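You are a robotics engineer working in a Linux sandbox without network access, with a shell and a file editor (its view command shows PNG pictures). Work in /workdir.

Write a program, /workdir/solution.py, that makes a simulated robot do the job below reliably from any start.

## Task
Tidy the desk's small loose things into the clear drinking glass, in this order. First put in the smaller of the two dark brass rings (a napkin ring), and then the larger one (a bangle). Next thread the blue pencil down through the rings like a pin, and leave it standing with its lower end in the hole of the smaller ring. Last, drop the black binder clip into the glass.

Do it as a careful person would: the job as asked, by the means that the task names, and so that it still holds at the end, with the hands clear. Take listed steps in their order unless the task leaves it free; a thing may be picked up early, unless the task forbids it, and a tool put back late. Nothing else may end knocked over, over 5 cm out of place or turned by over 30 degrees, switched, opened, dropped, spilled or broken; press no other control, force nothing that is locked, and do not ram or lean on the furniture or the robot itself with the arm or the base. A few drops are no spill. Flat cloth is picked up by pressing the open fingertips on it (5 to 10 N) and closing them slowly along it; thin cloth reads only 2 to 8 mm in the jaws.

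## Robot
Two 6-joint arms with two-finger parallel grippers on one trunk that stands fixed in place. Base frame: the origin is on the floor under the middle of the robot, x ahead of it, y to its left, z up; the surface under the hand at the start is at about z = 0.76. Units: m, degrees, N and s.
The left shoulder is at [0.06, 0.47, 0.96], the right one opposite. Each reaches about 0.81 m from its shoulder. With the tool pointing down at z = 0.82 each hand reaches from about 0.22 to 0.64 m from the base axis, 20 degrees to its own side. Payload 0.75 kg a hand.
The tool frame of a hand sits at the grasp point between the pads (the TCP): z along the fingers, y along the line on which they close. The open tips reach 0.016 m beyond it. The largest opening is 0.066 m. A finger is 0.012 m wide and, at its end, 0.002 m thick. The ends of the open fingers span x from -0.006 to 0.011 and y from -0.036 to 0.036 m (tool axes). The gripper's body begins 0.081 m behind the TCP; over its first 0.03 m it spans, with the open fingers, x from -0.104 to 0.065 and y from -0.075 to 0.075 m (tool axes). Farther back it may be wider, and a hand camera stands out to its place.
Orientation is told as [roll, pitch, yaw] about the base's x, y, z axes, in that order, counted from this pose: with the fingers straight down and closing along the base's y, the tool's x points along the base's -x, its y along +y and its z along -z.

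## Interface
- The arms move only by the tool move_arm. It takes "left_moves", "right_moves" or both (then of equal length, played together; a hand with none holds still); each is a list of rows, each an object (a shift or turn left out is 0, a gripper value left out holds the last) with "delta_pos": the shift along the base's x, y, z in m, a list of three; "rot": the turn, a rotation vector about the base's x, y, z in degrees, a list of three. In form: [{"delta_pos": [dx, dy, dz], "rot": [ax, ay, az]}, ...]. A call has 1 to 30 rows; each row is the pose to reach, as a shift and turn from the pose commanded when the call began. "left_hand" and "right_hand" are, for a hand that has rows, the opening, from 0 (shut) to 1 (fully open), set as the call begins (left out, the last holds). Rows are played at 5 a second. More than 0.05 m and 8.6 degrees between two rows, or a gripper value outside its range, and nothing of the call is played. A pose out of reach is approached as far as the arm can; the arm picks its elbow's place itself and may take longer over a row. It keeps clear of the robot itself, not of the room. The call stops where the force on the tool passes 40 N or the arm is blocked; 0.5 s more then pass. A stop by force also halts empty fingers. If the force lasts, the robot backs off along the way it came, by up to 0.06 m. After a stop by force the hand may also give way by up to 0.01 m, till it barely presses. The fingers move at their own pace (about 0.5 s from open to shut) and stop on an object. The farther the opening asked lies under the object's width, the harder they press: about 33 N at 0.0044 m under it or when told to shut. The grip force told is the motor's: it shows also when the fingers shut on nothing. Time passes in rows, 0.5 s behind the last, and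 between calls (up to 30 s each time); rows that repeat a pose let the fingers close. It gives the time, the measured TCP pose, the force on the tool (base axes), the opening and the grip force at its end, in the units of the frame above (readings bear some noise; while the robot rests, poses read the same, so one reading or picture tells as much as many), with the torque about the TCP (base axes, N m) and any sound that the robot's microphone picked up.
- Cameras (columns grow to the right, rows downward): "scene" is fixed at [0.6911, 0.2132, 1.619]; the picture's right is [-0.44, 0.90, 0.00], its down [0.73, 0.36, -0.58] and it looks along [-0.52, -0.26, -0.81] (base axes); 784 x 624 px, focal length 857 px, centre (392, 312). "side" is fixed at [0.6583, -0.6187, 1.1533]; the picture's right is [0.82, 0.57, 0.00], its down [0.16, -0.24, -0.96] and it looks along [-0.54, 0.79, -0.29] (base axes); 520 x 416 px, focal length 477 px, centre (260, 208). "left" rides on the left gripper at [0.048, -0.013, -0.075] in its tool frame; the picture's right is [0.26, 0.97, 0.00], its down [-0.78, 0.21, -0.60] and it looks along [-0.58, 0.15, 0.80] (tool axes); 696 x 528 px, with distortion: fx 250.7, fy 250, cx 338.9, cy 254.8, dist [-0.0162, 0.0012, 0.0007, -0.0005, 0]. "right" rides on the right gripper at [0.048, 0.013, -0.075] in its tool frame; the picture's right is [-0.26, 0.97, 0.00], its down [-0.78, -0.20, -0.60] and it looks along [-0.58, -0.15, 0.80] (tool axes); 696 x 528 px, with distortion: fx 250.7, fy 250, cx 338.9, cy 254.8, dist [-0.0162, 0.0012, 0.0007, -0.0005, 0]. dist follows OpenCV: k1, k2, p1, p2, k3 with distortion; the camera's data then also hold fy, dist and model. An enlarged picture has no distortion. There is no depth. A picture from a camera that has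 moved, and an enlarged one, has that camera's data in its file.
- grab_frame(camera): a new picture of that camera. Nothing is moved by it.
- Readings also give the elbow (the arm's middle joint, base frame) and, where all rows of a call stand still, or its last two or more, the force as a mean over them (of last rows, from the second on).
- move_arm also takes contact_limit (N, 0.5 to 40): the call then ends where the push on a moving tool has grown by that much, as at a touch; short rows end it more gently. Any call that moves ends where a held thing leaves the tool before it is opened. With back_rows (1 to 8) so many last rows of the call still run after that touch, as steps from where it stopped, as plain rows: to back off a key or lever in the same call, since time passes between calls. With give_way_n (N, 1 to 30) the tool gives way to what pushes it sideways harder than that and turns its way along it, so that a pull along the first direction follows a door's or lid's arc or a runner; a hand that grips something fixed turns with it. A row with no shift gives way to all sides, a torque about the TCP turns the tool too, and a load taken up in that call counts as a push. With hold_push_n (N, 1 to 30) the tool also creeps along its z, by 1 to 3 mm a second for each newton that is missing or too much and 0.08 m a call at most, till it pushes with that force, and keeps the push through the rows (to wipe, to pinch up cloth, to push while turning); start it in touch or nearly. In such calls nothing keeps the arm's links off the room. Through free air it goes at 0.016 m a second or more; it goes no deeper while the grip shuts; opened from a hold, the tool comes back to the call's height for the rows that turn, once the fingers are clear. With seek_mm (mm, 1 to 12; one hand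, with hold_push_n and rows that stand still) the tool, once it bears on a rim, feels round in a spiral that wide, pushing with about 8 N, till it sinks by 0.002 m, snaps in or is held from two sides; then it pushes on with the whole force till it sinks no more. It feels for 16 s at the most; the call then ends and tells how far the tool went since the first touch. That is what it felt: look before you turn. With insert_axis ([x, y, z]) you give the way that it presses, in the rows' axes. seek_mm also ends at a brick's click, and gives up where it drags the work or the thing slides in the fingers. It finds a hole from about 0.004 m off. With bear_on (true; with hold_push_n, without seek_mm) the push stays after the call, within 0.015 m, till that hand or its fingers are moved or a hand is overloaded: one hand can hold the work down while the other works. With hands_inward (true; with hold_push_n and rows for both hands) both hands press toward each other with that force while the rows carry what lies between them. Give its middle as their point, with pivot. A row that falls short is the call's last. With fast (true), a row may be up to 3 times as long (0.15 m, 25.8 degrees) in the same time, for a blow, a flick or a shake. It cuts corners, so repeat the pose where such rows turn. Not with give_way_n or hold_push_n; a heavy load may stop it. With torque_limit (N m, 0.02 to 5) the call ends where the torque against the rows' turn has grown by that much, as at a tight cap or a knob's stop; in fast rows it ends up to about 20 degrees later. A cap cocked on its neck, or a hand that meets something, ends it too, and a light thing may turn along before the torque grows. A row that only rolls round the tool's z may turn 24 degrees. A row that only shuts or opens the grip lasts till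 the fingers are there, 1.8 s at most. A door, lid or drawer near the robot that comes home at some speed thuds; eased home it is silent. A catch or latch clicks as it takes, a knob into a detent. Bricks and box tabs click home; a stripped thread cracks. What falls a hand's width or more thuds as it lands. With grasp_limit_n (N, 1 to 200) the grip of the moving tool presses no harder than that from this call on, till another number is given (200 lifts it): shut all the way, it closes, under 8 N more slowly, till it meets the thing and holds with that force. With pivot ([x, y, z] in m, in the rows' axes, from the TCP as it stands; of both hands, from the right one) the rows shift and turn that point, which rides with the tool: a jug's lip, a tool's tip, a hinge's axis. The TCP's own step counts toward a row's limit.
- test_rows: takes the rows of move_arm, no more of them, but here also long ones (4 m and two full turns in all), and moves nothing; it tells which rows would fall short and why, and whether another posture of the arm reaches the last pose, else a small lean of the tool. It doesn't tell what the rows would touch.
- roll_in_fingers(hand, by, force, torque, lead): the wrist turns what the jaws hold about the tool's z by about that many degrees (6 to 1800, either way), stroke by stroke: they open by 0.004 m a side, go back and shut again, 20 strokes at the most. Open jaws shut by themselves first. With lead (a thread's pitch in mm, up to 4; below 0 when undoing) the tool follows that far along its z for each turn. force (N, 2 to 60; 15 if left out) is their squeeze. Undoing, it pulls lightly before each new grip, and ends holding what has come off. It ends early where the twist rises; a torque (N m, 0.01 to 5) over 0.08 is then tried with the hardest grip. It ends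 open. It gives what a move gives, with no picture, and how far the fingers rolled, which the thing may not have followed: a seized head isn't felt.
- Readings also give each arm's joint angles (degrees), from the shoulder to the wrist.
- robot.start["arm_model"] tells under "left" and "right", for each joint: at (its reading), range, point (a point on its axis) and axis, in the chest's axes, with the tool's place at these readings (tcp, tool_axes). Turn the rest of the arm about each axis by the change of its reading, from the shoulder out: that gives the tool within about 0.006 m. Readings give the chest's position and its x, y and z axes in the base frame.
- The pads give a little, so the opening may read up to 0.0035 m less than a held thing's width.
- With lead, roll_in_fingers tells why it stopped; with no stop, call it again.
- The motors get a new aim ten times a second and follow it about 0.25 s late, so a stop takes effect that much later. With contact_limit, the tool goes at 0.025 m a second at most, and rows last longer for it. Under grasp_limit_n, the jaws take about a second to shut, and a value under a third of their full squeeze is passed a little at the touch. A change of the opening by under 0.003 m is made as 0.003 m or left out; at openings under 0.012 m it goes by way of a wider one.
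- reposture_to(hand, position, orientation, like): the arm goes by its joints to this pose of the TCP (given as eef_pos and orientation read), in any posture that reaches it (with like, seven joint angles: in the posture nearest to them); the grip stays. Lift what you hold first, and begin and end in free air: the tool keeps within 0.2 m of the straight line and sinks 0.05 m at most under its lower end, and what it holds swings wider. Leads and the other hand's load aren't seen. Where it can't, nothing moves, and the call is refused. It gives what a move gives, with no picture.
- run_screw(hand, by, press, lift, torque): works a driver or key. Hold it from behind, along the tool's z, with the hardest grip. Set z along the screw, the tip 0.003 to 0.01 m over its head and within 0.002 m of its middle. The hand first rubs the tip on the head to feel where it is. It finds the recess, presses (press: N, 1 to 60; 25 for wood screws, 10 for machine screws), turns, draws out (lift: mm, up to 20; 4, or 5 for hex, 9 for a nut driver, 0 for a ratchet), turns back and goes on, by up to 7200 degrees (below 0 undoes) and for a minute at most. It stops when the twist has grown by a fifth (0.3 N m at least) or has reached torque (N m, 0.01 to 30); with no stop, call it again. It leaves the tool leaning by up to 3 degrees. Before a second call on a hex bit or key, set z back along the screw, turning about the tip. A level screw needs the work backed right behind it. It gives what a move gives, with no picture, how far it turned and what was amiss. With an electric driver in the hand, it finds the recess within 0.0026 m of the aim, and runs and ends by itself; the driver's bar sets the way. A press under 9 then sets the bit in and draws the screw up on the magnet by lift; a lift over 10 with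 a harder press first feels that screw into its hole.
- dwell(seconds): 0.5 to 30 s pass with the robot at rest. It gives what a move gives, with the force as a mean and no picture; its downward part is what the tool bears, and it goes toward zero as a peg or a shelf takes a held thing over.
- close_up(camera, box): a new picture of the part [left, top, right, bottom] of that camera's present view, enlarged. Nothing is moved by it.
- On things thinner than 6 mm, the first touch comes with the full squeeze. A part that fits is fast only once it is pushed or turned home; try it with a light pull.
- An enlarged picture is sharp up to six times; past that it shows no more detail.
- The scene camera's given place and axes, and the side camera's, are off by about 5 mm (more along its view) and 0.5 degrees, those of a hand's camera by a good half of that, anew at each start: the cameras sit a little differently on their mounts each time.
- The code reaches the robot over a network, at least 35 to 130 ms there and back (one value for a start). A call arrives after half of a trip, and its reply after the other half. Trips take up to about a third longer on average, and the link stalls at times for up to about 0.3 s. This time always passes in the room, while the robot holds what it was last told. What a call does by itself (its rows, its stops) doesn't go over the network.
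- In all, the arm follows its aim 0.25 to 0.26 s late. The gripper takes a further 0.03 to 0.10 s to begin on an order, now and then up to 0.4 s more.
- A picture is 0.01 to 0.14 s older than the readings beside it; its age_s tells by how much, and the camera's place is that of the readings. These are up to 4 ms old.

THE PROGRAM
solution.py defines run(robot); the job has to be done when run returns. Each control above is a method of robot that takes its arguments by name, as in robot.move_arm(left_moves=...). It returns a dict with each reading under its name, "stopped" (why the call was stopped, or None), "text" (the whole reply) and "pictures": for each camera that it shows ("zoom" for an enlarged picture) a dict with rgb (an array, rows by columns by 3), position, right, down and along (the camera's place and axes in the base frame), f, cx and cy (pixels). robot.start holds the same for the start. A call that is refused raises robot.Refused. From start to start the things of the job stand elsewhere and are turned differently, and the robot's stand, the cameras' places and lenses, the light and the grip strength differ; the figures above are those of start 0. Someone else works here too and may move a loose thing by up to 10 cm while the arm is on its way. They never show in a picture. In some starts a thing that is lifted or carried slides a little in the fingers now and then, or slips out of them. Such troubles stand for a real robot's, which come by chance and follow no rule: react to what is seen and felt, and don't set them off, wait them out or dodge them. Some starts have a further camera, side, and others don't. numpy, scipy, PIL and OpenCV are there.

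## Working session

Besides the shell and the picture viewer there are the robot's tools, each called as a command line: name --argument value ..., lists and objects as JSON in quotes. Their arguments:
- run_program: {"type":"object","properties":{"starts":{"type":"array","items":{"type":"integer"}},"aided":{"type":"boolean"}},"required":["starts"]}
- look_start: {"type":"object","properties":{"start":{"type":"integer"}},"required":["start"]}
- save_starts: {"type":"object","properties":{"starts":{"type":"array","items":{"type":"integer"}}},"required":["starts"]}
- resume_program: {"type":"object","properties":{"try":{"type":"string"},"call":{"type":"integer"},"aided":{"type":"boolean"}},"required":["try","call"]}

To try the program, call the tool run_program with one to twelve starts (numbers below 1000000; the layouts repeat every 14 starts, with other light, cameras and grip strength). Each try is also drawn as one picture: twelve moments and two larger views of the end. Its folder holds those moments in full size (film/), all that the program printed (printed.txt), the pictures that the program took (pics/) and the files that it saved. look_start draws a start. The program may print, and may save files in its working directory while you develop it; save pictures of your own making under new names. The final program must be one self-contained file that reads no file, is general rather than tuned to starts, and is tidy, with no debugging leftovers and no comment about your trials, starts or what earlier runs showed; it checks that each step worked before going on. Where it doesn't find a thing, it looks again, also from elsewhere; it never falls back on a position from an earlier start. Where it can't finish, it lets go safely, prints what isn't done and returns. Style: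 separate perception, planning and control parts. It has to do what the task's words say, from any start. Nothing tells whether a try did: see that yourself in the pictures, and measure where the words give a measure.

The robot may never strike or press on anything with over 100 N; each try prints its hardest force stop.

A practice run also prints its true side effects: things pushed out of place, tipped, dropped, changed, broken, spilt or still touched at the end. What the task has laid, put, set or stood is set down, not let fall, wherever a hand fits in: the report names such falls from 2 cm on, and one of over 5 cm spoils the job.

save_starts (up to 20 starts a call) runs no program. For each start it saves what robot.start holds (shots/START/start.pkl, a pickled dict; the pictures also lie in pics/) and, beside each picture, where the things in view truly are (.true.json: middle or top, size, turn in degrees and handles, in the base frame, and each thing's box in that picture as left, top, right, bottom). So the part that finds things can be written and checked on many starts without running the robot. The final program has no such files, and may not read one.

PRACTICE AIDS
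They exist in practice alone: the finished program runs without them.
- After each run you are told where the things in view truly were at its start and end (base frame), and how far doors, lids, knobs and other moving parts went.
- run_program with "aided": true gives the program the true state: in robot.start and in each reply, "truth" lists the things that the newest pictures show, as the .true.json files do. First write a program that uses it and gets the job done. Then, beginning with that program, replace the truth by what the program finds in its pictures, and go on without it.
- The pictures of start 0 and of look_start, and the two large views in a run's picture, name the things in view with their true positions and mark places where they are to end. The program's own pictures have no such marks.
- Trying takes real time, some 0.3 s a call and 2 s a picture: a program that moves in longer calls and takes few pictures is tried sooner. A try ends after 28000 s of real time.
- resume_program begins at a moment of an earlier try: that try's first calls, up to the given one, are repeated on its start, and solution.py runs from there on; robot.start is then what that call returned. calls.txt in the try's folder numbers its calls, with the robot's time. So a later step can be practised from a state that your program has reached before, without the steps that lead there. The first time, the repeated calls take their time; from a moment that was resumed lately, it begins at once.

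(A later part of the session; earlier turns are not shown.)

```bash
cd /workdir; cat src/00_base.py src/30_plan.py
```

```text
"""Put two brass rings, a pencil and a binder clip into a drinking glass.

The parts of this file: geometry, perception, planning, control, and the job itself.
Lengths are in metres and angles in degrees, in the robot's base frame.
"""
import copy
from dataclasses import dataclass, field, replace
from functools import partial

import cv2
import numpy as np
from scipy import ndimage
from scipy.optimize import least_squares
from scipy.spatial import cKDTree
from scipy.spatial.transform import Rotation

# ======================================================================================
# Geometry
# ======================================================================================

UP = np.array([0.0, 0.0, 1.0])
LEVEL = np.array([1.0, 1.0, 0.0])
TOOL_DOWN = np.diag([-1.0, 1.0, -1.0])
DESK_Z = 0.76

FULL_GAP = 0.066
TIP = np.array([0.0025, 0.0, 0.016])

RING, BANGLE, PENCIL, CLIP, GLASS = "napkin ring", "bangle", "pencil", "binder clip", "glass"
RADIUS = {RING: 0.0196, BANGLE: 0.0294, GLASS: 0.0387}
TUBE = 0.006
RIM_Z = DESK_Z + 0.092
FLOOR_Z = DESK_Z + 0.012
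PENCIL_LENGTH = 0.172
PENCIL_BLUE = (0.016, 0.150)
REST_Z = {RING: DESK_Z + TUBE, BANGLE: DESK_Z + TUBE, PENCIL: DESK_Z + 0.004, CLIP: DESK_Z + 0.006,
          GLASS: RIM_Z - 0.001}


def unit(v):
    v = np.asarray(v, float)
    return v / np.maximum(np.linalg.norm(v, axis=-1, keepdims=True), 1e-12)


def norm(v):
    return float(np.linalg.norm(v))


def turn(rotvec):
    """The rotation matrix of a rotation vector."""
    return Rotation.from_rotvec(np.asarray(rotvec, float), degrees=True).as_matrix()


def turn_between(first, second):
    """The rotation vector that takes one orientation to another."""
    return Rotation.from_matrix(second @ first.T).as_rotvec(degrees=True)


def heading(azimuth):
    """The level unit vector of an azimuth."""
    a = np.radians(azimuth)
    return np.stack([np.cos(a), np.sin(a), np.zeros_like(a)], axis=-1)


def azimuth_of(v):
    return float(np.degrees(np.arctan2(v[1], v[0])))


def angle_between(a, b):
    return float(np.degrees(np.arccos(np.clip(unit(a) @ unit(b), -1, 1))))


def at_height(point, z):
    return point * LEVEL + np.multiply.outer(z, UP)


def aimed(axes, way, wanted):
    """Tool axes, turned as little as need be for a direction in them to lie along a direction in the room."""
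    now = axes @ way
    angle = np.degrees(np.arccos(np.clip(now @ wanted, -1, 1)))
    return turn(unit(np.cross(now, wanted)) * angle[..., None]) @ axes


def axis_turn(axis, angle):
    """Rotation matrices about a base axis (0, 1 or 2), for one angle or an array of them."""
    a = np.radians(np.asarray(angle, float))
    i, j = (axis + 1) % 3, (axis + 2) % 3
    m = np.zeros(a.shape + (3, 3))
    m[..., axis, axis] = 1
    m[..., i, i] = m[..., j, j] = np.cos(a)
    m[..., j, i] = np.sin(a)
    m[..., i, j] = -np.sin(a)
    return m


def tool_axes(yaw, pitch):
    """The tool's axes with its camera facing an azimuth, and its fingers raised that way from straight down."""
    return axis_turn(2, yaw) @ axis_turn(1, -np.asarray(pitch, float)) @ TOOL_DOWN


def finger_edge(back, gap, x_side, y_side, outer=True):
    """Points on one long edge of a finger, so far back from its tip, in tool axes."""
    wide = 0.005 + 0.26 * np.minimum(back, 0.07)
    thick = 0.0035 + (0.33 if x_side else 0.44) * np.minimum(back, 0.055) if outer else 0.06 * back
    return np.stack([TIP[0] + x_side * wide, y_side * (gap / 2 + thick), TIP[2] - back], axis=-1)


def circle(radius, count):
    return radius * heading(np.arange(count) * 360.0 / count)


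def tipped(tilts):
    """The rotation matrices of level rotation vectors, which are given as rows of (x, y)."""
    return turn(np.column_stack([tilts, np.zeros(len(tilts))]))


@dataclass
class Thing:
    """Where a thing is.

    The point is the centre of a ring, of the glass's rim or of the clip's body, or the pencil's tip.
    The way is a ring's axis, the way the pencil points, or the way the clip's handles point.
    """
    kind: str
    point: np.ndarray
    way: np.ndarray = field(default_factory=UP.copy)
    score: float = 0.0

    def placed(self, pos, axes):
        """A thing given in tool axes, in the room."""
        return replace(self, point=pos + axes @ self.point, way=axes @ self.way)

    def held(self, pos, axes):
        """A thing given in the room, in tool axes."""
        return replace(self, point=(self.point - pos) @ axes, way=self.way @ axes)

    def frame(self):
        """Axes whose third is the thing's way."""
        first = unit(np.cross([0.3, 0.95, 0.1], self.way))
        return np.column_stack([first, np.cross(self.way, first), self.way])

    def spine(self):
        """The centres of a chain of balls that fills the thing, and the balls' radius."""
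        if self.kind == PENCIL:
            return self.point - np.linspace(0, PENCIL_LENGTH, 18)[:, None] * self.way, 0.005
        if self.kind == CLIP:
            return self.point + np.linspace(0, 0.032, 4)[:, None] * self.way, 0.015
        return self.point + circle(RADIUS[self.kind], 16) @ self.frame().T, TUBE

    def middle(self):
        return self.point - (self.kind == PENCIL) * PENCIL_LENGTH / 2 * self.way

    def apart(self, other):
        """How far the parts of a thing on the desk lie from where they do in another sighting, at most."""
        return float(np.linalg.norm((self.spine()[0] - other.spine()[0])[:, :2], axis=1).max())

    def distance(self, points):
        """How far some points are from the thing's surface."""
        centres, radius = self.spine()
        along = (points - self.point) @ self.way
        out = np.linalg.norm(points - self.point - along[..., None] * self.way, axis=-1)
        if self.kind in RADIUS:
            return np.hypot(out - RADIUS[self.kind], along) - radius
        ends = (centres - self.point) @ self.way
        return np.hypot(out, along - np.clip(along, ends.min(), ends.max())) - radius


class Kinematics:
    """One arm: waist, shoulder, elbow, forearm roll, wrist pitch and wrist roll.

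    The hand truly lies a little off its readings: turned by the skew, and shifted by the offset.
    """

    JOINTS = [0, 1, 3, 4, 5, 6]
    FLANGE = np.array([[0.0, 0.0, 1.0], [0.0, 1.0, 0.0], [-1.0, 0.0, 0.0]])

    def __init__(self, model, chest):
        points = np.array(model["point"])
        shoulder, elbow, wrist = points[1], points[3], points[5]
        self.shoulder = shoulder + np.round(chest, 3)
        self.upper = norm(elbow - shoulder)
        self.fore = norm(wrist - elbow)
        self.hand = norm(np.array(model["tcp"]) - wrist)
        self.crank = angle_between(elbow - shoulder, UP) - model["at"][1]
        spin = np.sign(model["axis"][0][2])
        self.signs = np.array([spin, 1, 1, spin, 1, spin])
        self.limits = np.sort(np.array(model["range"])[self.JOINTS] * self.signs[:, None])
        self.skew, self.offset = np.eye(3), np.zeros(3)

    def from_reading(self, angles):
        return np.array(angles)[self.JOINTS] * self.signs

    def chain(self, q):
        """Elbow, wrist, TCP and tool axes for joint angles, as the robot reckons them."""
        q = np.asarray(q, float)
        waist = axis_turn(2, q[..., 0])
        elbow = self.shoulder + self.upper * (waist @ axis_turn(1, q[..., 1] + self.crank))[..., 2]
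        fore = waist @ axis_turn(1, q[..., 1] + q[..., 2] - 90)
        wrist = elbow + self.fore * fore[..., 0]
        axes = fore @ axis_turn(0, q[..., 3]) @ axis_turn(1, q[..., 4]) @ axis_turn(0, q[..., 5]) @ self.FLANGE
        return elbow, wrist, wrist + self.hand * axes[..., 2], axes

    def corrected(self, pos, axes):
        return pos + self.offset, self.skew @ axes

    def pose(self, q):
        return self.corrected(*self.chain(q)[2:])

    def to_wrist(self, pos, axes):
        return pos - self.offset - self.hand * axes[..., 2] @ self.skew - self.shoulder

    def stretch(self, pos, axes):
        """The wrist's distance from the shoulder, as a share of the most that it can be."""
        return np.linalg.norm(self.to_wrist(pos, axes), axis=-1) / (self.upper + self.fore)

    def within_reach(self, pos, axes):
        """The place nearest to a given one, at its height, that the arm reaches with ease."""
        w = self.to_wrist(pos, axes)
        most = np.sqrt(np.maximum((0.97 * (self.upper + self.fore)) ** 2 - w[..., 2] ** 2, 0.04))
        return pos - unit(w * LEVEL) * np.maximum(np.hypot(w[..., 0], w[..., 1]) - most, 0)[..., None]

    def joints(self, pos, axes):
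        """Joint angles for a pose, with the elbow up and the wrist bent down; the arm is straight if out of reach."""
        w = self.to_wrist(pos, axes)
        d = np.clip(np.linalg.norm(w, axis=-1), 0.05, 0.9995 * (self.upper + self.fore))
        lift = np.degrees(np.arccos((self.upper ** 2 + d ** 2 - self.fore ** 2) / (2 * self.upper * d)))
        inner = np.degrees(np.arccos((self.upper ** 2 + self.fore ** 2 - d ** 2) / (2 * self.upper * self.fore)))
        waist = np.degrees(np.arctan2(w[..., 1], w[..., 0]))
        shoulder = np.degrees(np.arctan2(np.hypot(w[..., 0], w[..., 1]), w[..., 2])) - lift - self.crank
        elbow = 180 - inner + self.crank
        fore = axis_turn(2, waist) @ axis_turn(1, shoulder + elbow - 90)
        m = np.swapaxes(fore, -1, -2) @ self.skew.T @ axes @ self.FLANGE.T
        wrist = np.degrees([np.arctan2(m[..., 1, 0], -m[..., 2, 0]), np.arccos(np.clip(m[..., 0, 0], -1, 1)),
                            np.arctan2(m[..., 0, 1], m[..., 0, 2])])
        return np.stack([waist, shoulder, elbow, *wrist], axis=-1)

    def jacobian(self, q):
        """Shift of the TCP and turn of the tool per degree of each joint."""
        pos, axes = self.pose(q)
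        moved, turned = self.pose(q + 0.01 * np.eye(6))
        spins = Rotation.from_matrix(turned @ axes.T).as_rotvec(degrees=True)
        return (moved - pos).T / 0.01, spins.T / 0.01



# ======================================================================================
# Planning
# ======================================================================================

HANDLES = "clip's handles"

# The jaws' opening on the way to a thing, as they hold it, and as they let it go in the glass.
FREE_GAP = {RING: 0.032, BANGLE: 0.036, PENCIL: 0.028, CLIP: 0.05, HANDLES: 0.028}
HELD_GAP = {RING: 0.012, BANGLE: 0.012, PENCIL: 0.007, CLIP: 0.031, HANDLES: 0.011}
DROP_GAP = {RING: 0.0175, BANGLE: 0.036, PENCIL: 0.028, CLIP: 0.039}

HIGH_LOOK, LOW_LOOK = 0.11, 0.05
SKIM = 0.0012
PENCIL_RETREAT, PENCIL_DRAW = 0.08, 0.115
YAWS = np.arange(0.0, 360.0, 10.0)

GRIPPER_BODY = np.vstack([
    grid([-0.02, 0.02], np.linspace(-0.075, 0.075, 11), [-0.072]),
    grid([-0.04, 0.0, 0.04], np.linspace(-0.075, 0.075, 7), [-0.098]),
    grid([0.045, 0.068], np.linspace(-0.035, 0.035, 5), [-0.068, -0.1]),
    [[x, y, z] for y in (-0.03, -0.01, 0.01, 0.03)
     for x, z in ((-0.065, -0.088), (-0.085, -0.095), (-0.106, -0.103), (-0.1, -0.15), (-0.06, -0.15))],
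    *[circle(0.035, 8) - back * UP for back in (0.13, 0.17, 0.21)]])


def gripper_points(gap, load=None):
    """Points of the gripper in tool axes: first its body, then its fingers, then what they hold."""
    back = np.r_[np.arange(0, 0.06, 0.005), 0.07, 0.08]
    fingers = [finger_edge(back, gap, x, y) for x in (-1, 0, 1) for y in (-1, 1)]
    return np.vstack([GRIPPER_BODY, *fingers, *(load.spine()[:1] if load else ())])


def in_room(points, pos, axes):
    """Points given in tool axes, in the room for one pose or many."""
    return pos[..., None, :] + points @ np.swapaxes(axes, -1, -2)


def arm_points(kin, pos, axes, gap):
    """Points on the gripper and the forearm, in the room for one pose or many."""
    elbow, wrist = kin.chain(kin.joints(pos, axes))[:2]
    fore = np.linspace(wrist, elbow, 12, axis=-2)
    sleeve = [fore + offset for offset in 0.03 * np.vstack([np.eye(3), -np.eye(3)])]
    return np.concatenate([in_room(gripper_points(gap), pos, axes), *sleeve], axis=-2)


def shaded(points, eye, marks):
    """For some sets of points: the share of some marks that each hides from an eye."""
    rays, lengths = unit(marks - eye), np.linalg.norm(marks - eye, axis=-1)
    along = (points - eye) @ rays.T
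    aside = ((points - eye) ** 2).sum(axis=-1, keepdims=True) - along ** 2
    return ((aside < 0.014 ** 2) & (along < lengths)).any(axis=-2).mean(axis=-1)


def strain(kin, pos, axes):
    """How near some poses are to the end of an arm's reach, its joints' stops and a straight wrist."""
    q, stretch = kin.joints(pos, axes), kin.stretch(pos, axes)
    spare = np.minimum(q - kin.limits[:, 0], kin.limits[:, 1] - q)
    shoulder, rolls = spare[..., 1], spare[..., [0, 3, 4, 5]].min(axis=-1)
    excesses = (stretch - 0.92) / 0.025, (8 - shoulder) / 4, (30 - rolls) / 15, (40 - q[..., 4]) / 12
    cost = sum(np.maximum(excess, 0) ** 2 for excess in excesses)
    return np.where((stretch < 0.98) & (shoulder > 2) & (rolls > 6) & (q[..., 4] > 20), cost, np.inf)


def in_rows(kin, path):
    """Thin out a fine path of joint angles to steps that one row of a move can take."""
    pos, axes = kin.pose(path)
    turns = Rotation.from_matrix(axes[1:] @ np.swapaxes(axes[:-1], 1, 2)).magnitude()
    steps = np.maximum(np.linalg.norm(np.diff(pos, axis=0), axis=1) / 0.025, np.degrees(turns) / 5)
    run = np.r_[0, np.cumsum(steps + 1e-6)]
    marks = np.linspace(0, run[-1], int(run[-1]) + 2)[1:]
    return np.column_stack([np.interp(marks, run, joint) for joint in path.T])


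@dataclass
class Grip:
    """A way to take a thing off the desk, with the fingertips skimming the desk.

    Pitch and roll are the tool's. The thing's point lies so many degrees round from the tool's yaw,
    and the fingers take it so far back from that point. Rings are taken by their wall,
    and the clip by its body or, where there is no room for that, by its handles.
    """
    kind: str
    pitch: float
    round: float = 0.0
    back: float = 0.0
    roll: float = 0.0

    @property
    def part(self):
        """What the jaws shut on."""
        return HANDLES if self.back < 0 else self.kind

    def axes(self, yaw):
        return axis_turn(2, yaw) @ axis_turn(0, self.roll) @ tool_axes(0, self.pitch)

    def hold(self):
        """The thing in tool axes."""
        ahead, up = np.array([heading(self.round), UP]) @ self.axes(0)
        corner = abs(up[:2]) @ [0.0058, FREE_GAP[self.part] / 2]
        over_tip = (REST_Z[self.kind] - DESK_Z - SKIM - corner) / -up[2]
        return Thing(self.kind, TIP - over_tip * UP + self.back * ahead, up if self.kind in RADIUS else ahead)

    @property
    def askew(self):
        """How far the jaws have to turn the clip as they shut."""
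        return np.hypot((self.round + 90) % 180 - 90, 1.5 * self.roll) * (self.kind == CLIP)

    @property
    def serves(self):
        """Whether a thing held so can go into the glass, and not just to another place on the desk."""
        return not self.askew and self.part != HANDLES and (self.kind != PENCIL or self.back >= 0.1)
< truncated lines 357-502 >
..._places(self, kind):
        """Places on the desk with room for a thing, and how it is turned at each."""
        room = self.room
        rows = grid(np.arange(0.26, 0.6, 0.04), np.arange(-0.24, 0.25, 0.04), [REST_Z[kind]], np.arange(0, 360, 30))
        points, turns = rows[:, :3], rows[:, 3]
        shape = Thing(kind, np.zeros(3), UP if kind in RADIUS else heading(0)).spine()[0]
        spines = in_room(shape, points, axis_turn(2, turns))
        gaps = [room.from_clutter(spines, kind), room.from_glass(spines) - 0.01, spines[..., 0] - room.front,
                *[other.distance(spines) for other in room.lookalikes]]
        free = np.min(gaps, axis=(0, 2)) > 0.025
        return points[free], turns[free]

    def resting_place(self, arm, grip):
        """A pose near by in which to set down what a hand holds."""
        points, turns = self.free_places(grip.kind)
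        cost = self.desk_cost(arm, grip, points, turns - grip.round) + np.linalg.norm(points - arm.pos, axis=1) / 0.1
        poses = [Pose(*grip.pose(points[i], turns[i] - grip.round), cost[i]) for i in np.argsort(cost)[:1]]
        return cheapest([Pose(), *poses])

    def relay(self, kind, picks, releases):
        """The best pick that only moves a thing to a free place on the desk."""
        points, turns = self.free_places(kind)
        onward = np.full(len(points), np.inf)
        for index in np.argsort(releases)[:10]:
            arm, grip = picks[index].arm, picks[index].grip
            onward = np.minimum(onward, releases[index] + self.desk_cost(arm, grip, points, turns - grip.round))
        if kind in RADIUS:
            onward = np.array([onward[(points == point).all(axis=1)].min() for point in points])
        best = np.argsort(onward)[:120]
        options = [Pick()]
        for pick in sorted(picks, key=lambda pick: pick.cost)[:10 if len(best) else 0]:
            yaws = turns[best] - pick.grip.round
            cost = onward[best] + self.desk_cost(pick.arm, pick.grip, points[best], yaws)
            chosen = np.argmin(cost)
            options.append(replace(pick, cost=pick.cost + cost[chosen] + self.RELAY_COST,
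                                   relay=Pose(*pick.grip.pose(points[best][chosen], yaws[chosen]))))
        return cheapest(options)

    # ---- Letting things go in the glass

    def release(self, arm, grip):
        """The best pose in which to let go of a thing in the glass."""
        ways = {RING: self.ring_releases, BANGLE: self.bangle_releases,
                PENCIL: self.pencil_releases, CLIP: self.clip_releases}
        pos, axes, cost = ways[grip.kind](arm, grip)
        return self.entry(arm, pos[:, None], axes, cost, HELD_GAP[grip.kind], grip.hold())

    def entry(self, arm, inward, axes, cost, gap, load=None):
        """Of some ways into the glass, the one that is best together with its stations."""
        best = np.argsort(cost)[:40]
        inward, axes, cost = inward[best], axes[best], cost[best]
        stations = self.stations(arm, inward[:, 0], axes, load)
        cost = cost + 0.5 * np.max([self.cost(arm, *station, gap, load=load, hollow=True, skip=load and load.kind)
                                    for station in stations], axis=0)
        if len(stations) > 1:
            rim = self.room.things[GLASS].point + circle(RADIUS[GLASS], 48)
            seen = self.eyes.sight(arm.side, gap, load).shows((rim - stations[-1][0][:, None]) @ axes).mean(axis=1)
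            cost = cost + (np.maximum(0.5 - seen, 0) / 0.06) ** 2
        best = np.argmin(cost)
        stations = [Pose(places[best], turns[best]) for places, turns in stations]
        return Pose(inward[best, -1], axes[best], cost[best], stations, inward[best])

    def stations(self, arm, pos, axes, load):
        """The poses on the way to some poses in the glass: two that look down at it, and one right over it."""
        glass = self.room.things[GLASS].point
        centres, radius = load.spine() if load else (TIP[None], 2 * TUBE)

        def over(places, turns, clearance):
            lowest = (centres @ np.swapaxes(turns, 1, 2))[..., 2].min(axis=1) - radius
            return at_height(places, np.maximum(places[:, 2], glass[2] + clearance - lowest))

        if load and load.kind == PENCIL:
            return [(over(pos, axes, 0.055), axes)]
        to_eye = axes @ unit([0.13, 0, -1])
        steep = turn(unit(np.cross(to_eye, UP)) * np.maximum(np.degrees(np.arccos(to_eye[:, 2:])) - 45, 0)) @ axes
        lookouts = [over(glass - steep @ [0.022, 0, back], steep, 0.025) for back in (0.12, 0.08)]
        return [(arm.kin.within_reach(places, steep), steep) for places in lookouts] + [(over(pos, axes, 0.012), axes)]

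    def lowered(self, arm, grip, axes, point, base):
        """Poses that bring a held thing straight down to some points in the glass, and their cost."""
        pos = point - axes @ grip.hold().point
        cost = self.cost(arm, pos, axes, DROP_GAP[grip.kind], base, margin=0.002, skip=grip.kind, hollow=True)
        return pos, axes, cost

    def ring_releases(self, arm, grip):
        """The napkin ring goes in as deep as the fingers fit; it hangs aslant, so that they stand in the middle."""
        yaw, pitch, depth = grid(YAWS, [-10, 0, 10], [0.028, 0.032, 0.036]).T
        axes = turn(17 * heading(yaw + grip.round + 90)) @ tool_axes(yaw, grip.pitch + pitch)
        point = at_height(self.room.things[GLASS].point + 0.003 * heading(yaw + grip.round), RIM_Z - depth)
        return self.lowered(arm, grip, axes, point, (pitch / 8) ** 2 + (0.036 - depth) / 0.002)

    def bangle_releases(self, arm, grip):
        """The bangle is as wide as the glass, and goes in at a slant, so that the outer finger stays over the rim."""
        yaw, askew = grid(YAWS, [-40, -20, 0, 20, 40]).T
        axes = turn(34 * heading(yaw + grip.round + 90 + askew)) @ tool_axes(yaw, grip.pitch)
        return self.lowered(arm, grip, axes, at_height(self.room.things[GLASS].point, RIM_Z - 0.01), (askew / 30) ** 2)

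    def push_line(self, kind):
        """The places through which the shut fingertips push a thing down, and the way to the thing's high side.

        The clip is pushed through the bangle, and the bangle is pushed round by its high side.
        """
        things = self.room.things
        centre = at_height(things[GLASS].point, things[BANGLE].point[2])
        high = -unit(things[BANGLE if kind == BANGLE else PENCIL].way * LEVEL)
        if kind == CLIP:
            clip = things[CLIP].point
            return np.linspace(clip + 0.045 * UP, (at_height(clip, centre[2]) + centre) / 2, 5), high
        slant = angle_between(things[BANGLE].way, UP)
        slants = np.radians(np.linspace(slant + 27, min(slant - 15, 22), 5))[:, None]
        return centre + 0.028 * np.cos(slants) * high + 0.027 * np.sin(slants) * UP, high

    def pushing(self, arm, kind):
        """The best way for a hand to push a thing down: its jaws' line lies level across the thing's slope."""
        tips, high = self.push_line(kind)
        yaw, lean = grid(YAWS, [4, 12, 20]).T
        axes = turn(lean[:, None] * np.cross(high, UP)) @ tool_axes(yaw, 0)
        inward = tips - (axes @ TIP)[:, None]
        base = ((lean - 10) / 10) ** 2 + (heading(yaw + 90) @ high) ** 2
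        cost = self.cost(arm, inward[:, -1], axes, 0.0, base, margin=0.002, skip=BANGLE, hollow=True)
        return self.entry(arm, inward, axes, cost, 0.0)

    def pencil_line(self):
        """The pencil as it is to be let go: in the napkin ring, clear of the bangle, and leaning away from the clip."""
        ring, bangle = self.room.things[RING], self.room.things[BANGLE]
        leans = grid(np.arange(-24, 25, 2), np.arange(-24, 25, 2))
        ways = -tipped(leans)[..., 2]
        shafts = ring.point - np.linspace(0.012, 0.1, 30)[:, None, None] * ways
        spare = self.room.from_glass(shafts, hollow=True, skip=PENCIL).min(axis=0) - 0.004
        crossings = ring.point + ways * ((bangle.point - ring.point) @ bangle.way / (ways @ bangle.way))[:, None]
        spare[np.linalg.norm(crossings - bangle.point, axis=1) > RADIUS[BANGLE]] = -1
        to_clip = unit((self.room.things.get(CLIP, ring).point - ring.point) * LEVEL)
        best = np.argmax(np.minimum(spare, 0.011) - 0.000008 * (leans ** 2).sum(axis=1) + 0.007 * ways @ to_clip)
        return Thing(PENCIL, ring.point, ways[best], spare[best])

    def pencil_holds(self, arm, grip, pencil, gap):
        """Poses that hold a standing pencil from the side, so that the scene camera still sees it; and their cost."""
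        hold = grip.hold()
        axes = aimed(tool_axes(YAWS, grip.pitch + (90 if grip.round else -90)), hold.way, pencil.way)
        pos = pencil.point - axes @ hold.point
        hidden = [shaded(arm_points(arm.kin, pos + rise * UP, axes, HELD_GAP[PENCIL]), self.scene_eye, self.marks())
                  for rise in (0.0, 0.06, 0.13)]
        too_low = np.maximum(DESK_Z + 0.05 - in_room(GRIPPER_BODY, pos, axes)[..., 2].min(axis=1), 0)
        base = 10 * np.mean(hidden, axis=0) + ((grip.back - 0.12) / 0.03) ** 2 + (too_low / 0.015) ** 2
        costs = [self.cost(arm, pos - back * axes[..., 2], axes, gap, base, margin=0.008, skip=PENCIL)
                 for back in (0.0, PENCIL_RETREAT)]
        return pos, axes, np.max(costs, axis=0)

    def pencil_releases(self, arm, grip):
        return self.pencil_holds(arm, grip, self.line, DROP_GAP[PENCIL])

    def retrieval(self):
        """The best way to take the pencil that stands in the glass by its top: the pick, and the pose for it."""
        pencil, options = self.room.things[PENCIL], []
        for arm in self.rig.arms.values():
            for grip in [grip for grip in GRIPS[PENCIL] if grip.back > 0.13]:
                pos, axes, cost = self.pencil_holds(arm, grip, pencil, FULL_GAP)
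                cost = cost + strain(arm.kin, pos - PENCIL_DRAW * pencil.way, axes) + self.release(arm, grip).cost
                best = np.argmin(cost)
                options.append((Pick(arm, grip, cost=cost[best]), Pose(pos[best], axes[best])))
        return min(options, key=lambda option: option[0].cost)

    def clip_releases(self, arm, grip):
        """The clip is dropped with its handles in the bangle's hole, where it falls farthest before it is stopped."""
        glass = self.room.things[GLASS].point
        upright = np.array([grip.pitch - 90, grip.pitch + 90])
        yaw, pitch = grid(YAWS, np.add.outer(upright, np.arange(-60, 61, 10)).ravel()).T
        yaw, pitch = yaw[abs(pitch) < 65], pitch[abs(pitch) < 65]
        axes, shifts = tool_axes(yaw, pitch), grid(np.arange(-4, 5) * 0.003, np.arange(-4, 5) * 0.003, [0])
        points = (grip.clip_points() - grip.hold().point) @ np.swapaxes(axes, 1, 2)
        cells = (points[:, None] + shifts[:, None])[..., 1::-1] / 0.001 + 60
        landings = (lookup(self.relief, cells, RIM_Z) - points[:, None, :, 2:]).max(axis=2)
        handles = CLIP_WIRE[:, 0].max() * axes @ grip.hold().way
        astray = np.maximum(np.linalg.norm((handles[:, None] + shifts)[..., :2], axis=-1) - 0.012, 0)
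        falls = (landings.mean(axis=-1) - 0.824) / 0.008 + (astray / 0.005) ** 2
        best = np.argmin(falls, axis=1)
        index, rise = grid(np.arange(len(best)), [-0.006, 0.002, 0.012]).T
        index = index.astype(int)
        z = np.maximum(RIM_Z + rise, landings[index, best[index]].max(axis=1))
        awkward = (abs(pitch[:, None] - upright).min(axis=1) / 15) ** 2 + 16 * (handles[:, 2] > 0)
        base = (falls.min(axis=1) + awkward)[index] + (z - RIM_Z) / 0.01
        return self.lowered(arm, grip, axes[index], at_height(glass + shifts[best[index]], z), base)

    # ---- Looking and travelling

    def marks(self):
        """Points on the glass's rim and axis, which a camera has to see to tell what goes on there."""
        glass = self.room.things[GLASS]
        return np.vstack([glass.spine()[0][::2], glass.point + np.linspace(-0.075, 0.03, 8)[:, None] * UP])

    def viewpoint(self, arm, unlike, top, also=()):
        """A pose from which a hand's camera sees the glass and some height over it, from a side unlike some eyes'."""
        sight, glass = self.eyes.sight(arm.side), self.room.things[GLASS].point
        over = [glass + circle(0.018, 3) + height * UP for height in np.arange(0.04, top - 0.05, 0.02)]
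        marks = np.vstack([self.marks(), *over])
        azimuth, elevation, distance, lift, aside = grid(np.arange(0, 360, 15), [32, 42, 52], [0.19, 0.23, 0.28, 0.33],
                                                         [14, 28, 42, 52], [-25, 0, 25]).T
        eyes = glass + 0.01 * UP - distance[:, None] * tool_axes(azimuth, 90 - elevation)[..., 2]
        axes = tool_axes(azimuth + aside, 90 - elevation - lift)
        pos = eyes - axes @ sight.position
        missed = 1 - sight.shows((marks - pos[:, None]) @ axes).mean(axis=1)
        base = np.where(missed < 0.4, 25 * missed, np.inf) + (distance - 0.19) / 0.06 + (aside / 35) ** 2
        for eye in unlike:
            base = base + 8 * (heading(azimuth) @ unit((glass - eye) * LEVEL)) ** 2
            base = base + 20 * np.exp(-((pos - eye) ** 2).sum(axis=1) / 0.04 ** 2)
        cost = self.cost(arm, pos, axes, FULL_GAP, base, margin=0.018, wary=True, also=also)
        best, other = np.argsort(cost)[:200], self.other_arm(arm, also).data
        cost = (cost[best] + [15 * shaded(other, eye, marks) for eye in eyes[best]]
                + 15 * shaded(arm_points(arm.kin, pos[best], axes[best], FULL_GAP), self.scene_eye, marks))
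        best = best[np.argmin(cost)]
        return Pose(pos[best], axes[best], cost.min())

    def route(self, arm, pos, axes, gap, load=None, lowest=0.0):
        """Rows of joint angles to a pose: up as far as need be, across by the joints, and down; or None."""
        kin = arm.kin
        points, skip = gripper_points(max(gap, arm.gap), load), load and load.kind
        routes = []
        for height in np.unique(np.maximum([0.0, 0.88, 0.92, 0.96, 1.0, 1.05, 1.1], lowest)):
            rise, sink = (kin.joints(kin.within_reach(at_height(p, np.linspace(p[2], max(p[2], height), 20)), a), a)
                          for p, a in (kin.pose(arm.q), (pos, axes)))
            rise, sink = (np.clip(part, kin.limits[:, 0] + 4, kin.limits[:, 1] - 4) for part in (rise, sink))
            cross = np.linspace(rise[-1], sink[-1], 60)
            at, turned = kin.pose(cross)
            over_desk = in_room(points, at, turned)[..., 2].min(axis=1) - DESK_Z
            spaces = np.min([over_desk, *self.room_for(arm, at, turned, points, skip, wary=skip != PENCIL)], axis=0)
            space = spaces.min() - min(spaces[0] - 0.001, 0)
            routes.append((space, np.vstack([arm.q, rise, cross, sink[::-1]])))
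            if space > (0.035 if load else 0.025):
                break
        space, path = max(routes, key=lambda route: route[0])
        return in_rows(kin, path) if space > 0 else None
```

```bash
cd /workdir; sed -n 112,262p src/30_plan.py
```

```text
        """Whether a thing held so can go into the glass, and not just to another place on the desk."""
        return not self.askew and self.part != HANDLES and (self.kind != PENCIL or self.back >= 0.1)

    def pose(self, point, yaw):
        axes = self.axes(yaw)
        return point - axes @ self.hold().point, axes

    def yaw_for(self, thing, otherwise):
        return otherwise if self.kind in RADIUS else azimuth_of(thing.way) - self.round

    def clip_points(self):
        """Points on a held clip's surface, in tool axes."""
        body = np.vstack([CLIP_BODY * [1, share, 1] for share in (1, 0.6, 0.2)])
        wire = np.column_stack([CLIP_WIRE, np.full(len(CLIP_WIRE), -0.002)])
        wire = np.vstack([wire, (wire[1:] + wire[:-1]) / 2])
        return self.hold().point + np.vstack([body, wire]) @ axis_turn(2, self.round).T @ self.axes(0)


LEANS = [-38, -30, -20, -10, 0, 10, 20, 30, 38]
GRIPS = {
    RING: [Grip(RING, *row) for row in grid(LEANS, [-90, 90], [0.019])],
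    BANGLE: [Grip(BANGLE, *row) for row in grid(LEANS, [-90, 90], [0.029])],
    PENCIL: [Grip(PENCIL, *row) for row in grid(LEANS, [0, 180], [0.035, 0.07, 0.1, 0.12, 0.14])],
    CLIP: [Grip(CLIP, *row) for row in grid(LEANS, [-22, 0, 22, 158, 180, 202], [0.001, -0.029], [-11, 0, 11])],
}


@dataclass
class Pose:
    """A pose of a hand, and what it costs in effort and risk.

    One in the glass is reached by way of stations, from which the hand looks, and then of some inward places.
    """
    pos: np.ndarray = None
    axes: np.ndarray = None
    cost: float = np.inf
    stations: list = field(default_factory=list)
    inward: np.ndarray = field(default_factory=lambda: np.zeros((0, 3)))

    def shifted(self, shift):
        return Pose(self.pos + shift, self.axes, self.cost, [pose.shifted(shift) for pose in self.stations],
                    self.inward + shift)


@dataclass
class Pick:
    """Which arm takes a thing and how; and where it sets it down, if it can't bring it into the glass that way."""
    arm: object = None
    grip: Grip = None
    yaw: float = 0.0
    cost: float = np.inf
    relay: Pose = None


def cheapest(options):
    return min(options, key=lambda option: option.cost)


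class Planner:
    """Chooses grips, poses and ways for the arms."""

    RELAY_COST, HANDLES_COST = 6.0, 2.0
    SWAY, BERTH = 0.07, 0.011

    def __init__(self, rig, room, eyes):
        self.rig, self.room, self.eyes = rig, room, eyes
        self.scene_eye = eyes.sight("scene").position
        self.failed = []
        self.relief = self.line = None

    def review(self):
        """Work out anew what follows from the way the things lie in the glass."""
        self.relief = self.room.relief()
        self.line = self.pencil_line() if {RING, BANGLE} <= self.room.inside else None

    def other_arm(self, arm, also=()):
        """A tree of points on the other arm, as it stands and at some further poses of its hand."""
        other = self.rig.other(arm)
        poses = [(other.pos, other.axes), *also]
        return cKDTree(np.vstack([arm_points(other.kin, *pose, other.gap) for pose in poses]))

    def room_for(self, arm, pos, axes, points, skip=None, hollow=False, wary=False, berth=0.0, also=()):
        """For some poses: the room that is left to what must not be touched, and to what had better not be.

        A wary hand keeps clear of the pencil in the glass whichever way that leans. The berth is what
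        the gripper's body leaves to the glass on top of that.
        """
        placed = in_room(points, pos, axes)
        body = placed[:, :len(GRIPPER_BODY)]
        fore = np.linspace(*arm.kin.chain(arm.kin.joints(pos, axes))[:2], 6, axis=1)
        other = self.other_arm(arm, also)
        glass = self.room.from_sweep(placed) if wary else self.room.from_glass(placed, hollow, skip)
        firm = [glass, self.room.from_stand(placed), body[..., 2] - DESK_Z - 0.004,
                other.query(placed[:, ::3], distance_upper_bound=0.08)[0] - 0.025,
                self.room.from_glass(fore) - 0.04, other.query(fore, distance_upper_bound=0.12)[0] - 0.065]
        loose = self.room.from_clutter(placed, skip)
        loose[:, :len(GRIPPER_BODY)] = np.minimum(loose, glass - berth)[:, :len(GRIPPER_BODY)]
        loose -= self.SWAY * np.linalg.norm(points - TIP, axis=1)
        return np.min([gaps.min(axis=1) for gaps in firm], axis=0), loose.min(axis=1)

    def cost(self, arm, pos, axes, gap, base=0.0, margin=0.005, load=None, **how):
        """The cost of some poses on top of a base; it is infinite for those that can't be taken."""
        cost = base + strain(arm.kin, pos, axes)
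        free = np.isfinite(cost)
        if free.any():
            firm, loose = self.room_for(arm, pos[free], axes[free], gripper_points(gap, load), **how)
            cost[free] += np.where(firm > 0, 10 * np.exp(-np.abs(firm) / margin), np.inf)
            cost[free] += 6 * np.exp(-np.maximum(loose, -0.02) / 0.008)
        return cost

    # ---- Taking things off the desk

    def desk_cost(self, arm, grip, points, yaws):
        """The cost of having the fingers on the desk at a thing, and of looking at it on the way there."""
        pos, axes = grip.pose(points, yaws)
        gap = FREE_GAP[grip.part]
        tips = in_room(TIP + np.array([[0, -gap / 2, 0], [0, gap / 2, 0]]), pos, axes)
        over_edge = np.clip((self.room.front + 0.012 - tips[..., 0].min(axis=-1)) / 0.012, 0, 1)
        grazing = max(grip.pitch - 15, 0) / 15
        base = (grip.pitch / 35) ** 2 + (grip.askew / 15) ** 2 + grazing ** 2 + 2 * over_edge
        base = base + self.HANDLES_COST * (grip.part == HANDLES)
        cost = self.cost(arm, pos, axes, gap, base, skip=grip.kind, berth=self.BERTH)
        barred = np.where(np.isfinite(cost), 0, np.inf)
        for back in (LOW_LOOK, HIGH_LOOK):
            lookout = arm.kin.within_reach(pos - back * axes[..., 2], axes)
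            cost = np.maximum(cost, self.cost(arm, lookout, axes, gap, barred, skip=grip.kind, berth=self.BERTH))
        return cost

    def pick(self, kind):
        """The best way to take a thing to the glass, or else to a place from which it can be taken there."""
        thing = self.room.things[kind]
        picks, releases = [], []
        for arm in self.rig.arms.values():
            for grip in GRIPS[kind]:
                yaws = np.atleast_1d(grip.yaw_for(thing, YAWS))
                cost = self.desk_cost(arm, grip, thing.point, yaws)
                for tried in self.failed:
                    if tried.arm is arm and tried.grip.kind == kind:
                        apart = (yaws - tried.yaw + 180) % 360 - 180
                        cost = cost + 3 * np.exp(-(apart / 30) ** 2 - ((grip.pitch - tried.grip.pitch) / 15) ** 2)
                picks.append(Pick(arm, grip, yaws[np.argmin(cost)], cost.min()))
                releases.append(self.release(arm, grip).cost if grip.serves else np.inf)
        direct = cheapest(replace(pick, cost=pick.cost + release) for pick, release in zip(picks, releases))
        if direct.cost < min(releases) + self.RELAY_COST + 2:
            return direct
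        return cheapest([direct, self.relay(kind, picks, releases)])

    def free_places(self, kind):
        """Places on the desk with room for a thing, and how it is turned at each."""
        room = self.room
        rows = grid(np.arange(0.26, 0.6, 0.04), np.arange(-0.24, 0.25, 0.04), [REST_Z[kind]], np.arange(0, 360, 30))
```

```bash
cd /workdir; cat src/45_hands.py
```

```text
class Hands:
    """What the hands can do; each move is planned from the room as it is known, and steered by new pictures."""

    PARK = (0.3, 0.42, 1.06)
    RIM_SEEMS_LOWER = 0.002

    def __init__(self, rig, room, watch, planner):
        self.rig, self.room, self.watch, self.planner = rig, room, watch, planner
        self.held = None

    # ---- Travelling

    def load(self, arm):
        """The thing that an arm holds, in tool axes; or None."""
        return self.held.grip.hold() if self.held and self.held.arm is arm else None

    def glance(self):
        self.watch.glance(held=self.held and self.held.grip.kind)

    def travel(self, arm, pos, axes, gap=None, lowest=0.0):
        """Take a hand to a pose through free air; the last rows go by the droop that the arm has near their end."""
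        rows = self.planner.route(arm, pos, axes, arm.gap if gap is None else gap, self.load(arm), lowest)
        if rows is None:
            raise Trouble("there is no free way for the arm")
        for part in np.split(rows, [-4] if len(rows) > 7 else []):
            arm.follow(part, gap)

    def park(self):
        """Take the empty hands out of the way, the one that is farther from the glass first."""
        for arm in sorted(self.rig.arms.values(), key=lambda arm: -norm(arm.pos - self.room.things[GLASS].point)):
            if not self.load(arm) and norm(arm.pos - arm.on_own_side(self.PARK)) > 0.03:
                self.travel(arm, arm.on_own_side(self.PARK), TOOL_DOWN)

    def surround(self, observer, top, also=()):
        """Yields views of the glass and some height over it: from two sides, and then from more if asked again."""
        views, tried = [], [self.planner.scene_eye]
        for _ in range(3):
            post = self.planner.viewpoint(observer, tried, top, also)
            if not np.isfinite(post.cost):
                break
            self.travel(observer, post.pos, post.axes, FULL_GAP)
            views = views or self.watch.aligned("scene", (RING,), top)
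            views = views + self.watch.aligned(observer.side, (RING,), top)
            if len(views) > 1:
                yield views
            if not views:
                self.glance()
            tried = [*tried, observer.pos] if views else [observer.pos]
        raise Trouble("the glass is not to be seen well from two sides")

    # ---- On the desk

    @staticmethod
    def grips(pick):
        """Whether the jaws' opening is that of the thing."""
        return abs(pick.arm.gap - HELD_GAP[pick.grip.part]) < (0.0045 if pick.grip.kind == PENCIL else 0.006)

    def check_hold(self):
        if self.held and not self.grips(self.held):
            raise Trouble(f"the {self.held.grip.kind} has slipped")

    def approach(self, pick):
        """Come nearer to a thing till two looks agree on where it is; gives the pose in which to grip it."""
        arm, grip, kind = pick.arm, pick.grip, pick.grip.kind
        planned = thing = self.room.things[kind]
        for back in (HIGH_LOOK, LOW_LOOK, LOW_LOOK, LOW_LOOK):
            pos, axes = grip.pose(thing.point, grip.yaw_for(thing, pick.yaw))
            lookout = arm.kin.within_reach(pos - back * axes[:, 2], axes)
            if back == HIGH_LOOK:
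                self.travel(arm, lookout, axes, FREE_GAP[grip.part])
            else:
                arm.line(lookout, axes)
            before, thing = thing, self.watch.thing(arm.side, kind)
            if thing is None:
                del self.room.things[kind]
                raise Trouble(f"the {kind} is not where it was")
            self.room.things[kind] = thing
            if thing.apart(planned) > 0.04:
                raise Trouble(f"the {kind} has moved")
            if back == LOW_LOOK and thing.apart(before) < 0.005:
                if self.watch.glass_moved():
                    raise Trouble("the glass has moved")
                return grip.pose(thing.point, grip.yaw_for(thing, pick.yaw))
        raise Trouble(f"the {kind} does not lie still")

    @staticmethod
    def touch_down(arm, pos, axes):
        """Feel for the desk at a pose, and bring the fingertips to rest just over it."""
        arm.line(pos + 0.022 * UP, axes)
        arm.trim(pos + 0.022 * UP)
        arm.line(pos + 0.009 * UP, step=0.007)
        touch = arm.feel([arm.pos - 0.025 * UP])
        if touch is None:
            raise Trouble("the desk was not felt")
        for _ in range(3):
            arm.trim(at_height(pos, touch[2] + SKIM), within=0.0005)
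            arm.settle()
            if arm.pos[2] < touch[2] + SKIM + 0.0025:
                break

    def take(self, pick):
        """Pick a thing up; jaws that stick on the desk are eased off it."""
        arm, kind, part = pick.arm, pick.grip.kind, pick.grip.part
        self.touch_down(arm, *self.approach(pick))
        arm.grip(0.0)
        for _ in range(4):
            if arm.gap > HELD_GAP[part] + 0.006:
                arm.rise(0.002)
        if not self.grips(pick):
            arm.grip(FREE_GAP[part])
            raise Trouble(f"the fingers missed the {kind}")
        self.held = pick
        del self.room.things[kind]
        arm.rise(0.03)
        self.check_hold()

    def let_go(self, gap):
        arm, self.held = self.held.arm, None
        arm.grip(gap)

    def set_down(self, place):
        arm, grip = self.held.arm, self.held.grip
        self.travel(arm, arm.kin.within_reach(place.pos + 0.04 * UP, place.axes), place.axes)
        self.touch_down(arm, place.pos, place.axes)
        self.let_go(FREE_GAP[grip.part])
        self.room.things[grip.kind] = grip.hold().placed(place.pos, place.axes)
        arm.rise(0.04)

    def empty(self):
        """Set down whatever is still in the fingers."""
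        if self.held and self.held.arm.gap > 0.002:
            self.park()
            place = self.planner.resting_place(self.held.arm, self.held.grip)
            if not np.isfinite(place.cost):
                raise Trouble(f"there is no place to set the {self.held.grip.kind} down")
            self.set_down(place)
        self.held = None

    # ---- In the glass

    def hover(self, arm, plan, gap=None):
        """Bring a hand over the glass by a plan's stations; gives the plan, at the place where that hand sees it."""
        for _ in range(4):
            goal, planned = plan(), self.room.things[GLASS].point
            if not np.isfinite(goal.cost):
                raise Trouble("the hand can't get into the glass")
            shift, load = np.zeros(3), self.load(arm)
            for count, station in enumerate(goal.stations + 3 * goal.stations[-1:]):
                if count:
                    arm.line(station.pos + shift, station.axes)
                else:
                    self.travel(arm, station.pos, station.axes, gap)
                if count >= 2:
                    arm.trim(station.pos + shift)
                self.check_hold()
                rim = self.watch.glass(arm.side, load and load.placed(arm.pos, arm.axes), shift[2])
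                if rim is None:
                    self.glance()
                    break
                higher = np.clip(rim.point[2] + self.RIM_SEEMS_LOWER - planned[2], -0.006 if count else 0, 0.022)
                change, shift = self.room.follow_glass(rim), at_height(rim.point - planned, higher)
                if norm(shift[:2]) > 0.03 or count and change > 0.014:
                    break
                if count >= 2 and change < 0.003:
                    return goal.shifted(shift)
        raise Trouble("the glass does not stand still, or is not to be seen")

    @staticmethod
    def back_out(arm, goal):
        for station in goal.stations[:0:-1]:
            arm.line(station.pos, station.axes, step=0.012)

    def put_in(self):
        """Lower a ring or the clip into the glass, and let it go."""
        arm, grip = self.held.arm, self.held.grip
        goal = self.hover(arm, partial(self.planner.release, arm, grip))
        halfway = (goal.pos + goal.stations[-1].pos) / 2
        try:
            arm.line(halfway, goal.axes, step=0.008)
            arm.trim(halfway)
            arm.line(goal.pos, step=0.006)
            arm.trim(goal.pos, within=0.0015, tries=2)
            self.check_hold()
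            self.let_go(DROP_GAP[grip.kind])
        finally:
            self.back_out(arm, goal)

    def push_down(self, kind):
        """Push down a bangle or a clip that sticks up in the mouth of the glass, as far as it goes with ease."""
        self.park()
        arm = min(self.rig.arms.values(), key=lambda arm: self.planner.pushing(arm, kind).cost)
        goal = self.hover(arm, partial(self.planner.pushing, arm, kind), gap=0.0)
        try:
            arm.line(goal.inward[0], goal.axes, step=0.008)
            arm.trim(goal.inward[0])
            arm.feel(goal.inward[1:], push=2.0)
        finally:
            arm.rise(0.015)
            self.back_out(arm, goal)

    def draw_out(self):
        """Take the pencil that stands in the glass by its top, and draw it out lengthwise."""
        self.park()
        pick, pose = self.planner.retrieval()
        if not np.isfinite(pick.cost):
            raise Trouble("the pencil can't be taken out of the glass")
        arm, ahead = pick.arm, pose.axes[:, 2]
        self.travel(arm, pose.pos - PENCIL_RETREAT * ahead, pose.axes, FULL_GAP)
        arm.line(pose.pos + 0.012 * ahead, pose.axes, step=0.01)
        arm.trim(pose.pos + 0.012 * ahead)
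        for gap in (0.045, 0.03, 0.018, 0.0):
            arm.grip(gap)
        if not self.grips(pick):
            arm.grip(FULL_GAP)
            arm.line(pose.pos - PENCIL_RETREAT * ahead)
            raise Trouble("the fingers missed the pencil")
        self.held = pick
        self.room.inside.remove(PENCIL)
        arm.line(arm.pos - PENCIL_DRAW * self.room.things.pop(PENCIL).way, step=0.01)
        self.check_hold()

    def steer(self, arm, pencil, line, back):
        """Bring the held pencil's tip to a place so far back on its line; gives the pencil as it is then seen.

        Near the end of the line, the hand feels its way.
        """
        tip, cameras = line.point - back * line.way, ("scene", self.rig.other(arm).side)
        for _ in range(3):
            hold, bears = pencil.held(arm.pos, arm.axes), False
            if back > 0.03:
                axes = aimed(arm.axes, hold.way, line.way) if angle_between(pencil.way, line.way) > 2.5 else arm.axes
                arm.line(tip - axes @ hold.point, axes, step=0.01)
            else:
                bears = arm.feel([tip - arm.axes @ hold.point]) is not None
            if not bears:
                arm.trim(tip - arm.axes @ hold.point, within=0.0015, tries=2)
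            self.check_hold()
            views = [view for camera in cameras for view in self.watch.aligned(camera, (RING, BANGLE), 0.15)]
            if not views:
                raise Trouble("the glass is not where it was")
            pencil = fit_upright_pencil(views, hold.placed(arm.pos, arm.axes), 0.004)
            if norm((pencil.point - tip) * [1, 1, 0.25 if bears else 0.5]) < 0.004:
                break
        if norm((pencil.point - tip) * [1, 1, 0.6]) > 0.01:
            raise Trouble("the pencil does not follow its line")
        return pencil

    def thread(self):
        """Steer the pencil down its line, by the other hand's camera and the scene camera, and let it go."""
        arm, grip = self.held.arm, self.held.grip
        goal, planned = self.planner.release(arm, grip), self.planner.line
        if not np.isfinite(goal.cost):
            raise Trouble("the pencil can't be brought upright over the glass")
        self.travel(arm, goal.stations[0].pos, goal.axes)
        for views in self.surround(self.rig.other(arm), 0.2, [(goal.pos, goal.axes)]):
            pencil = fit_upright_pencil(views, grip.hold().placed(arm.pos, arm.axes), 0.015)
            if pencil.score > 1:
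                break
        self.watch.in_glass(views, BANGLE)
        self.planner.review()
        hold, line = pencil.held(arm.pos, arm.axes), self.planner.line
        if norm(line.point - planned.point) > 0.02:
            raise Trouble("the glass has moved")
        try:
            for back in (0.1, 0.05, 0.022, -0.002):
                pencil = self.steer(arm, pencil, line, back)
            self.let_go(DROP_GAP[PENCIL])
        finally:
            if self.held and self.grips(self.held):
                arm.line(arm.pos - max(RIM_Z + 0.03 - hold.placed(arm.pos, arm.axes).point[2], 0) * line.way)
            else:
                arm.line(arm.pos - PENCIL_RETREAT * arm.axes[:, 2])
        self.travel(arm, arm.on_own_side(self.PARK), TOOL_DOWN, lowest=self.PARK[2])
```

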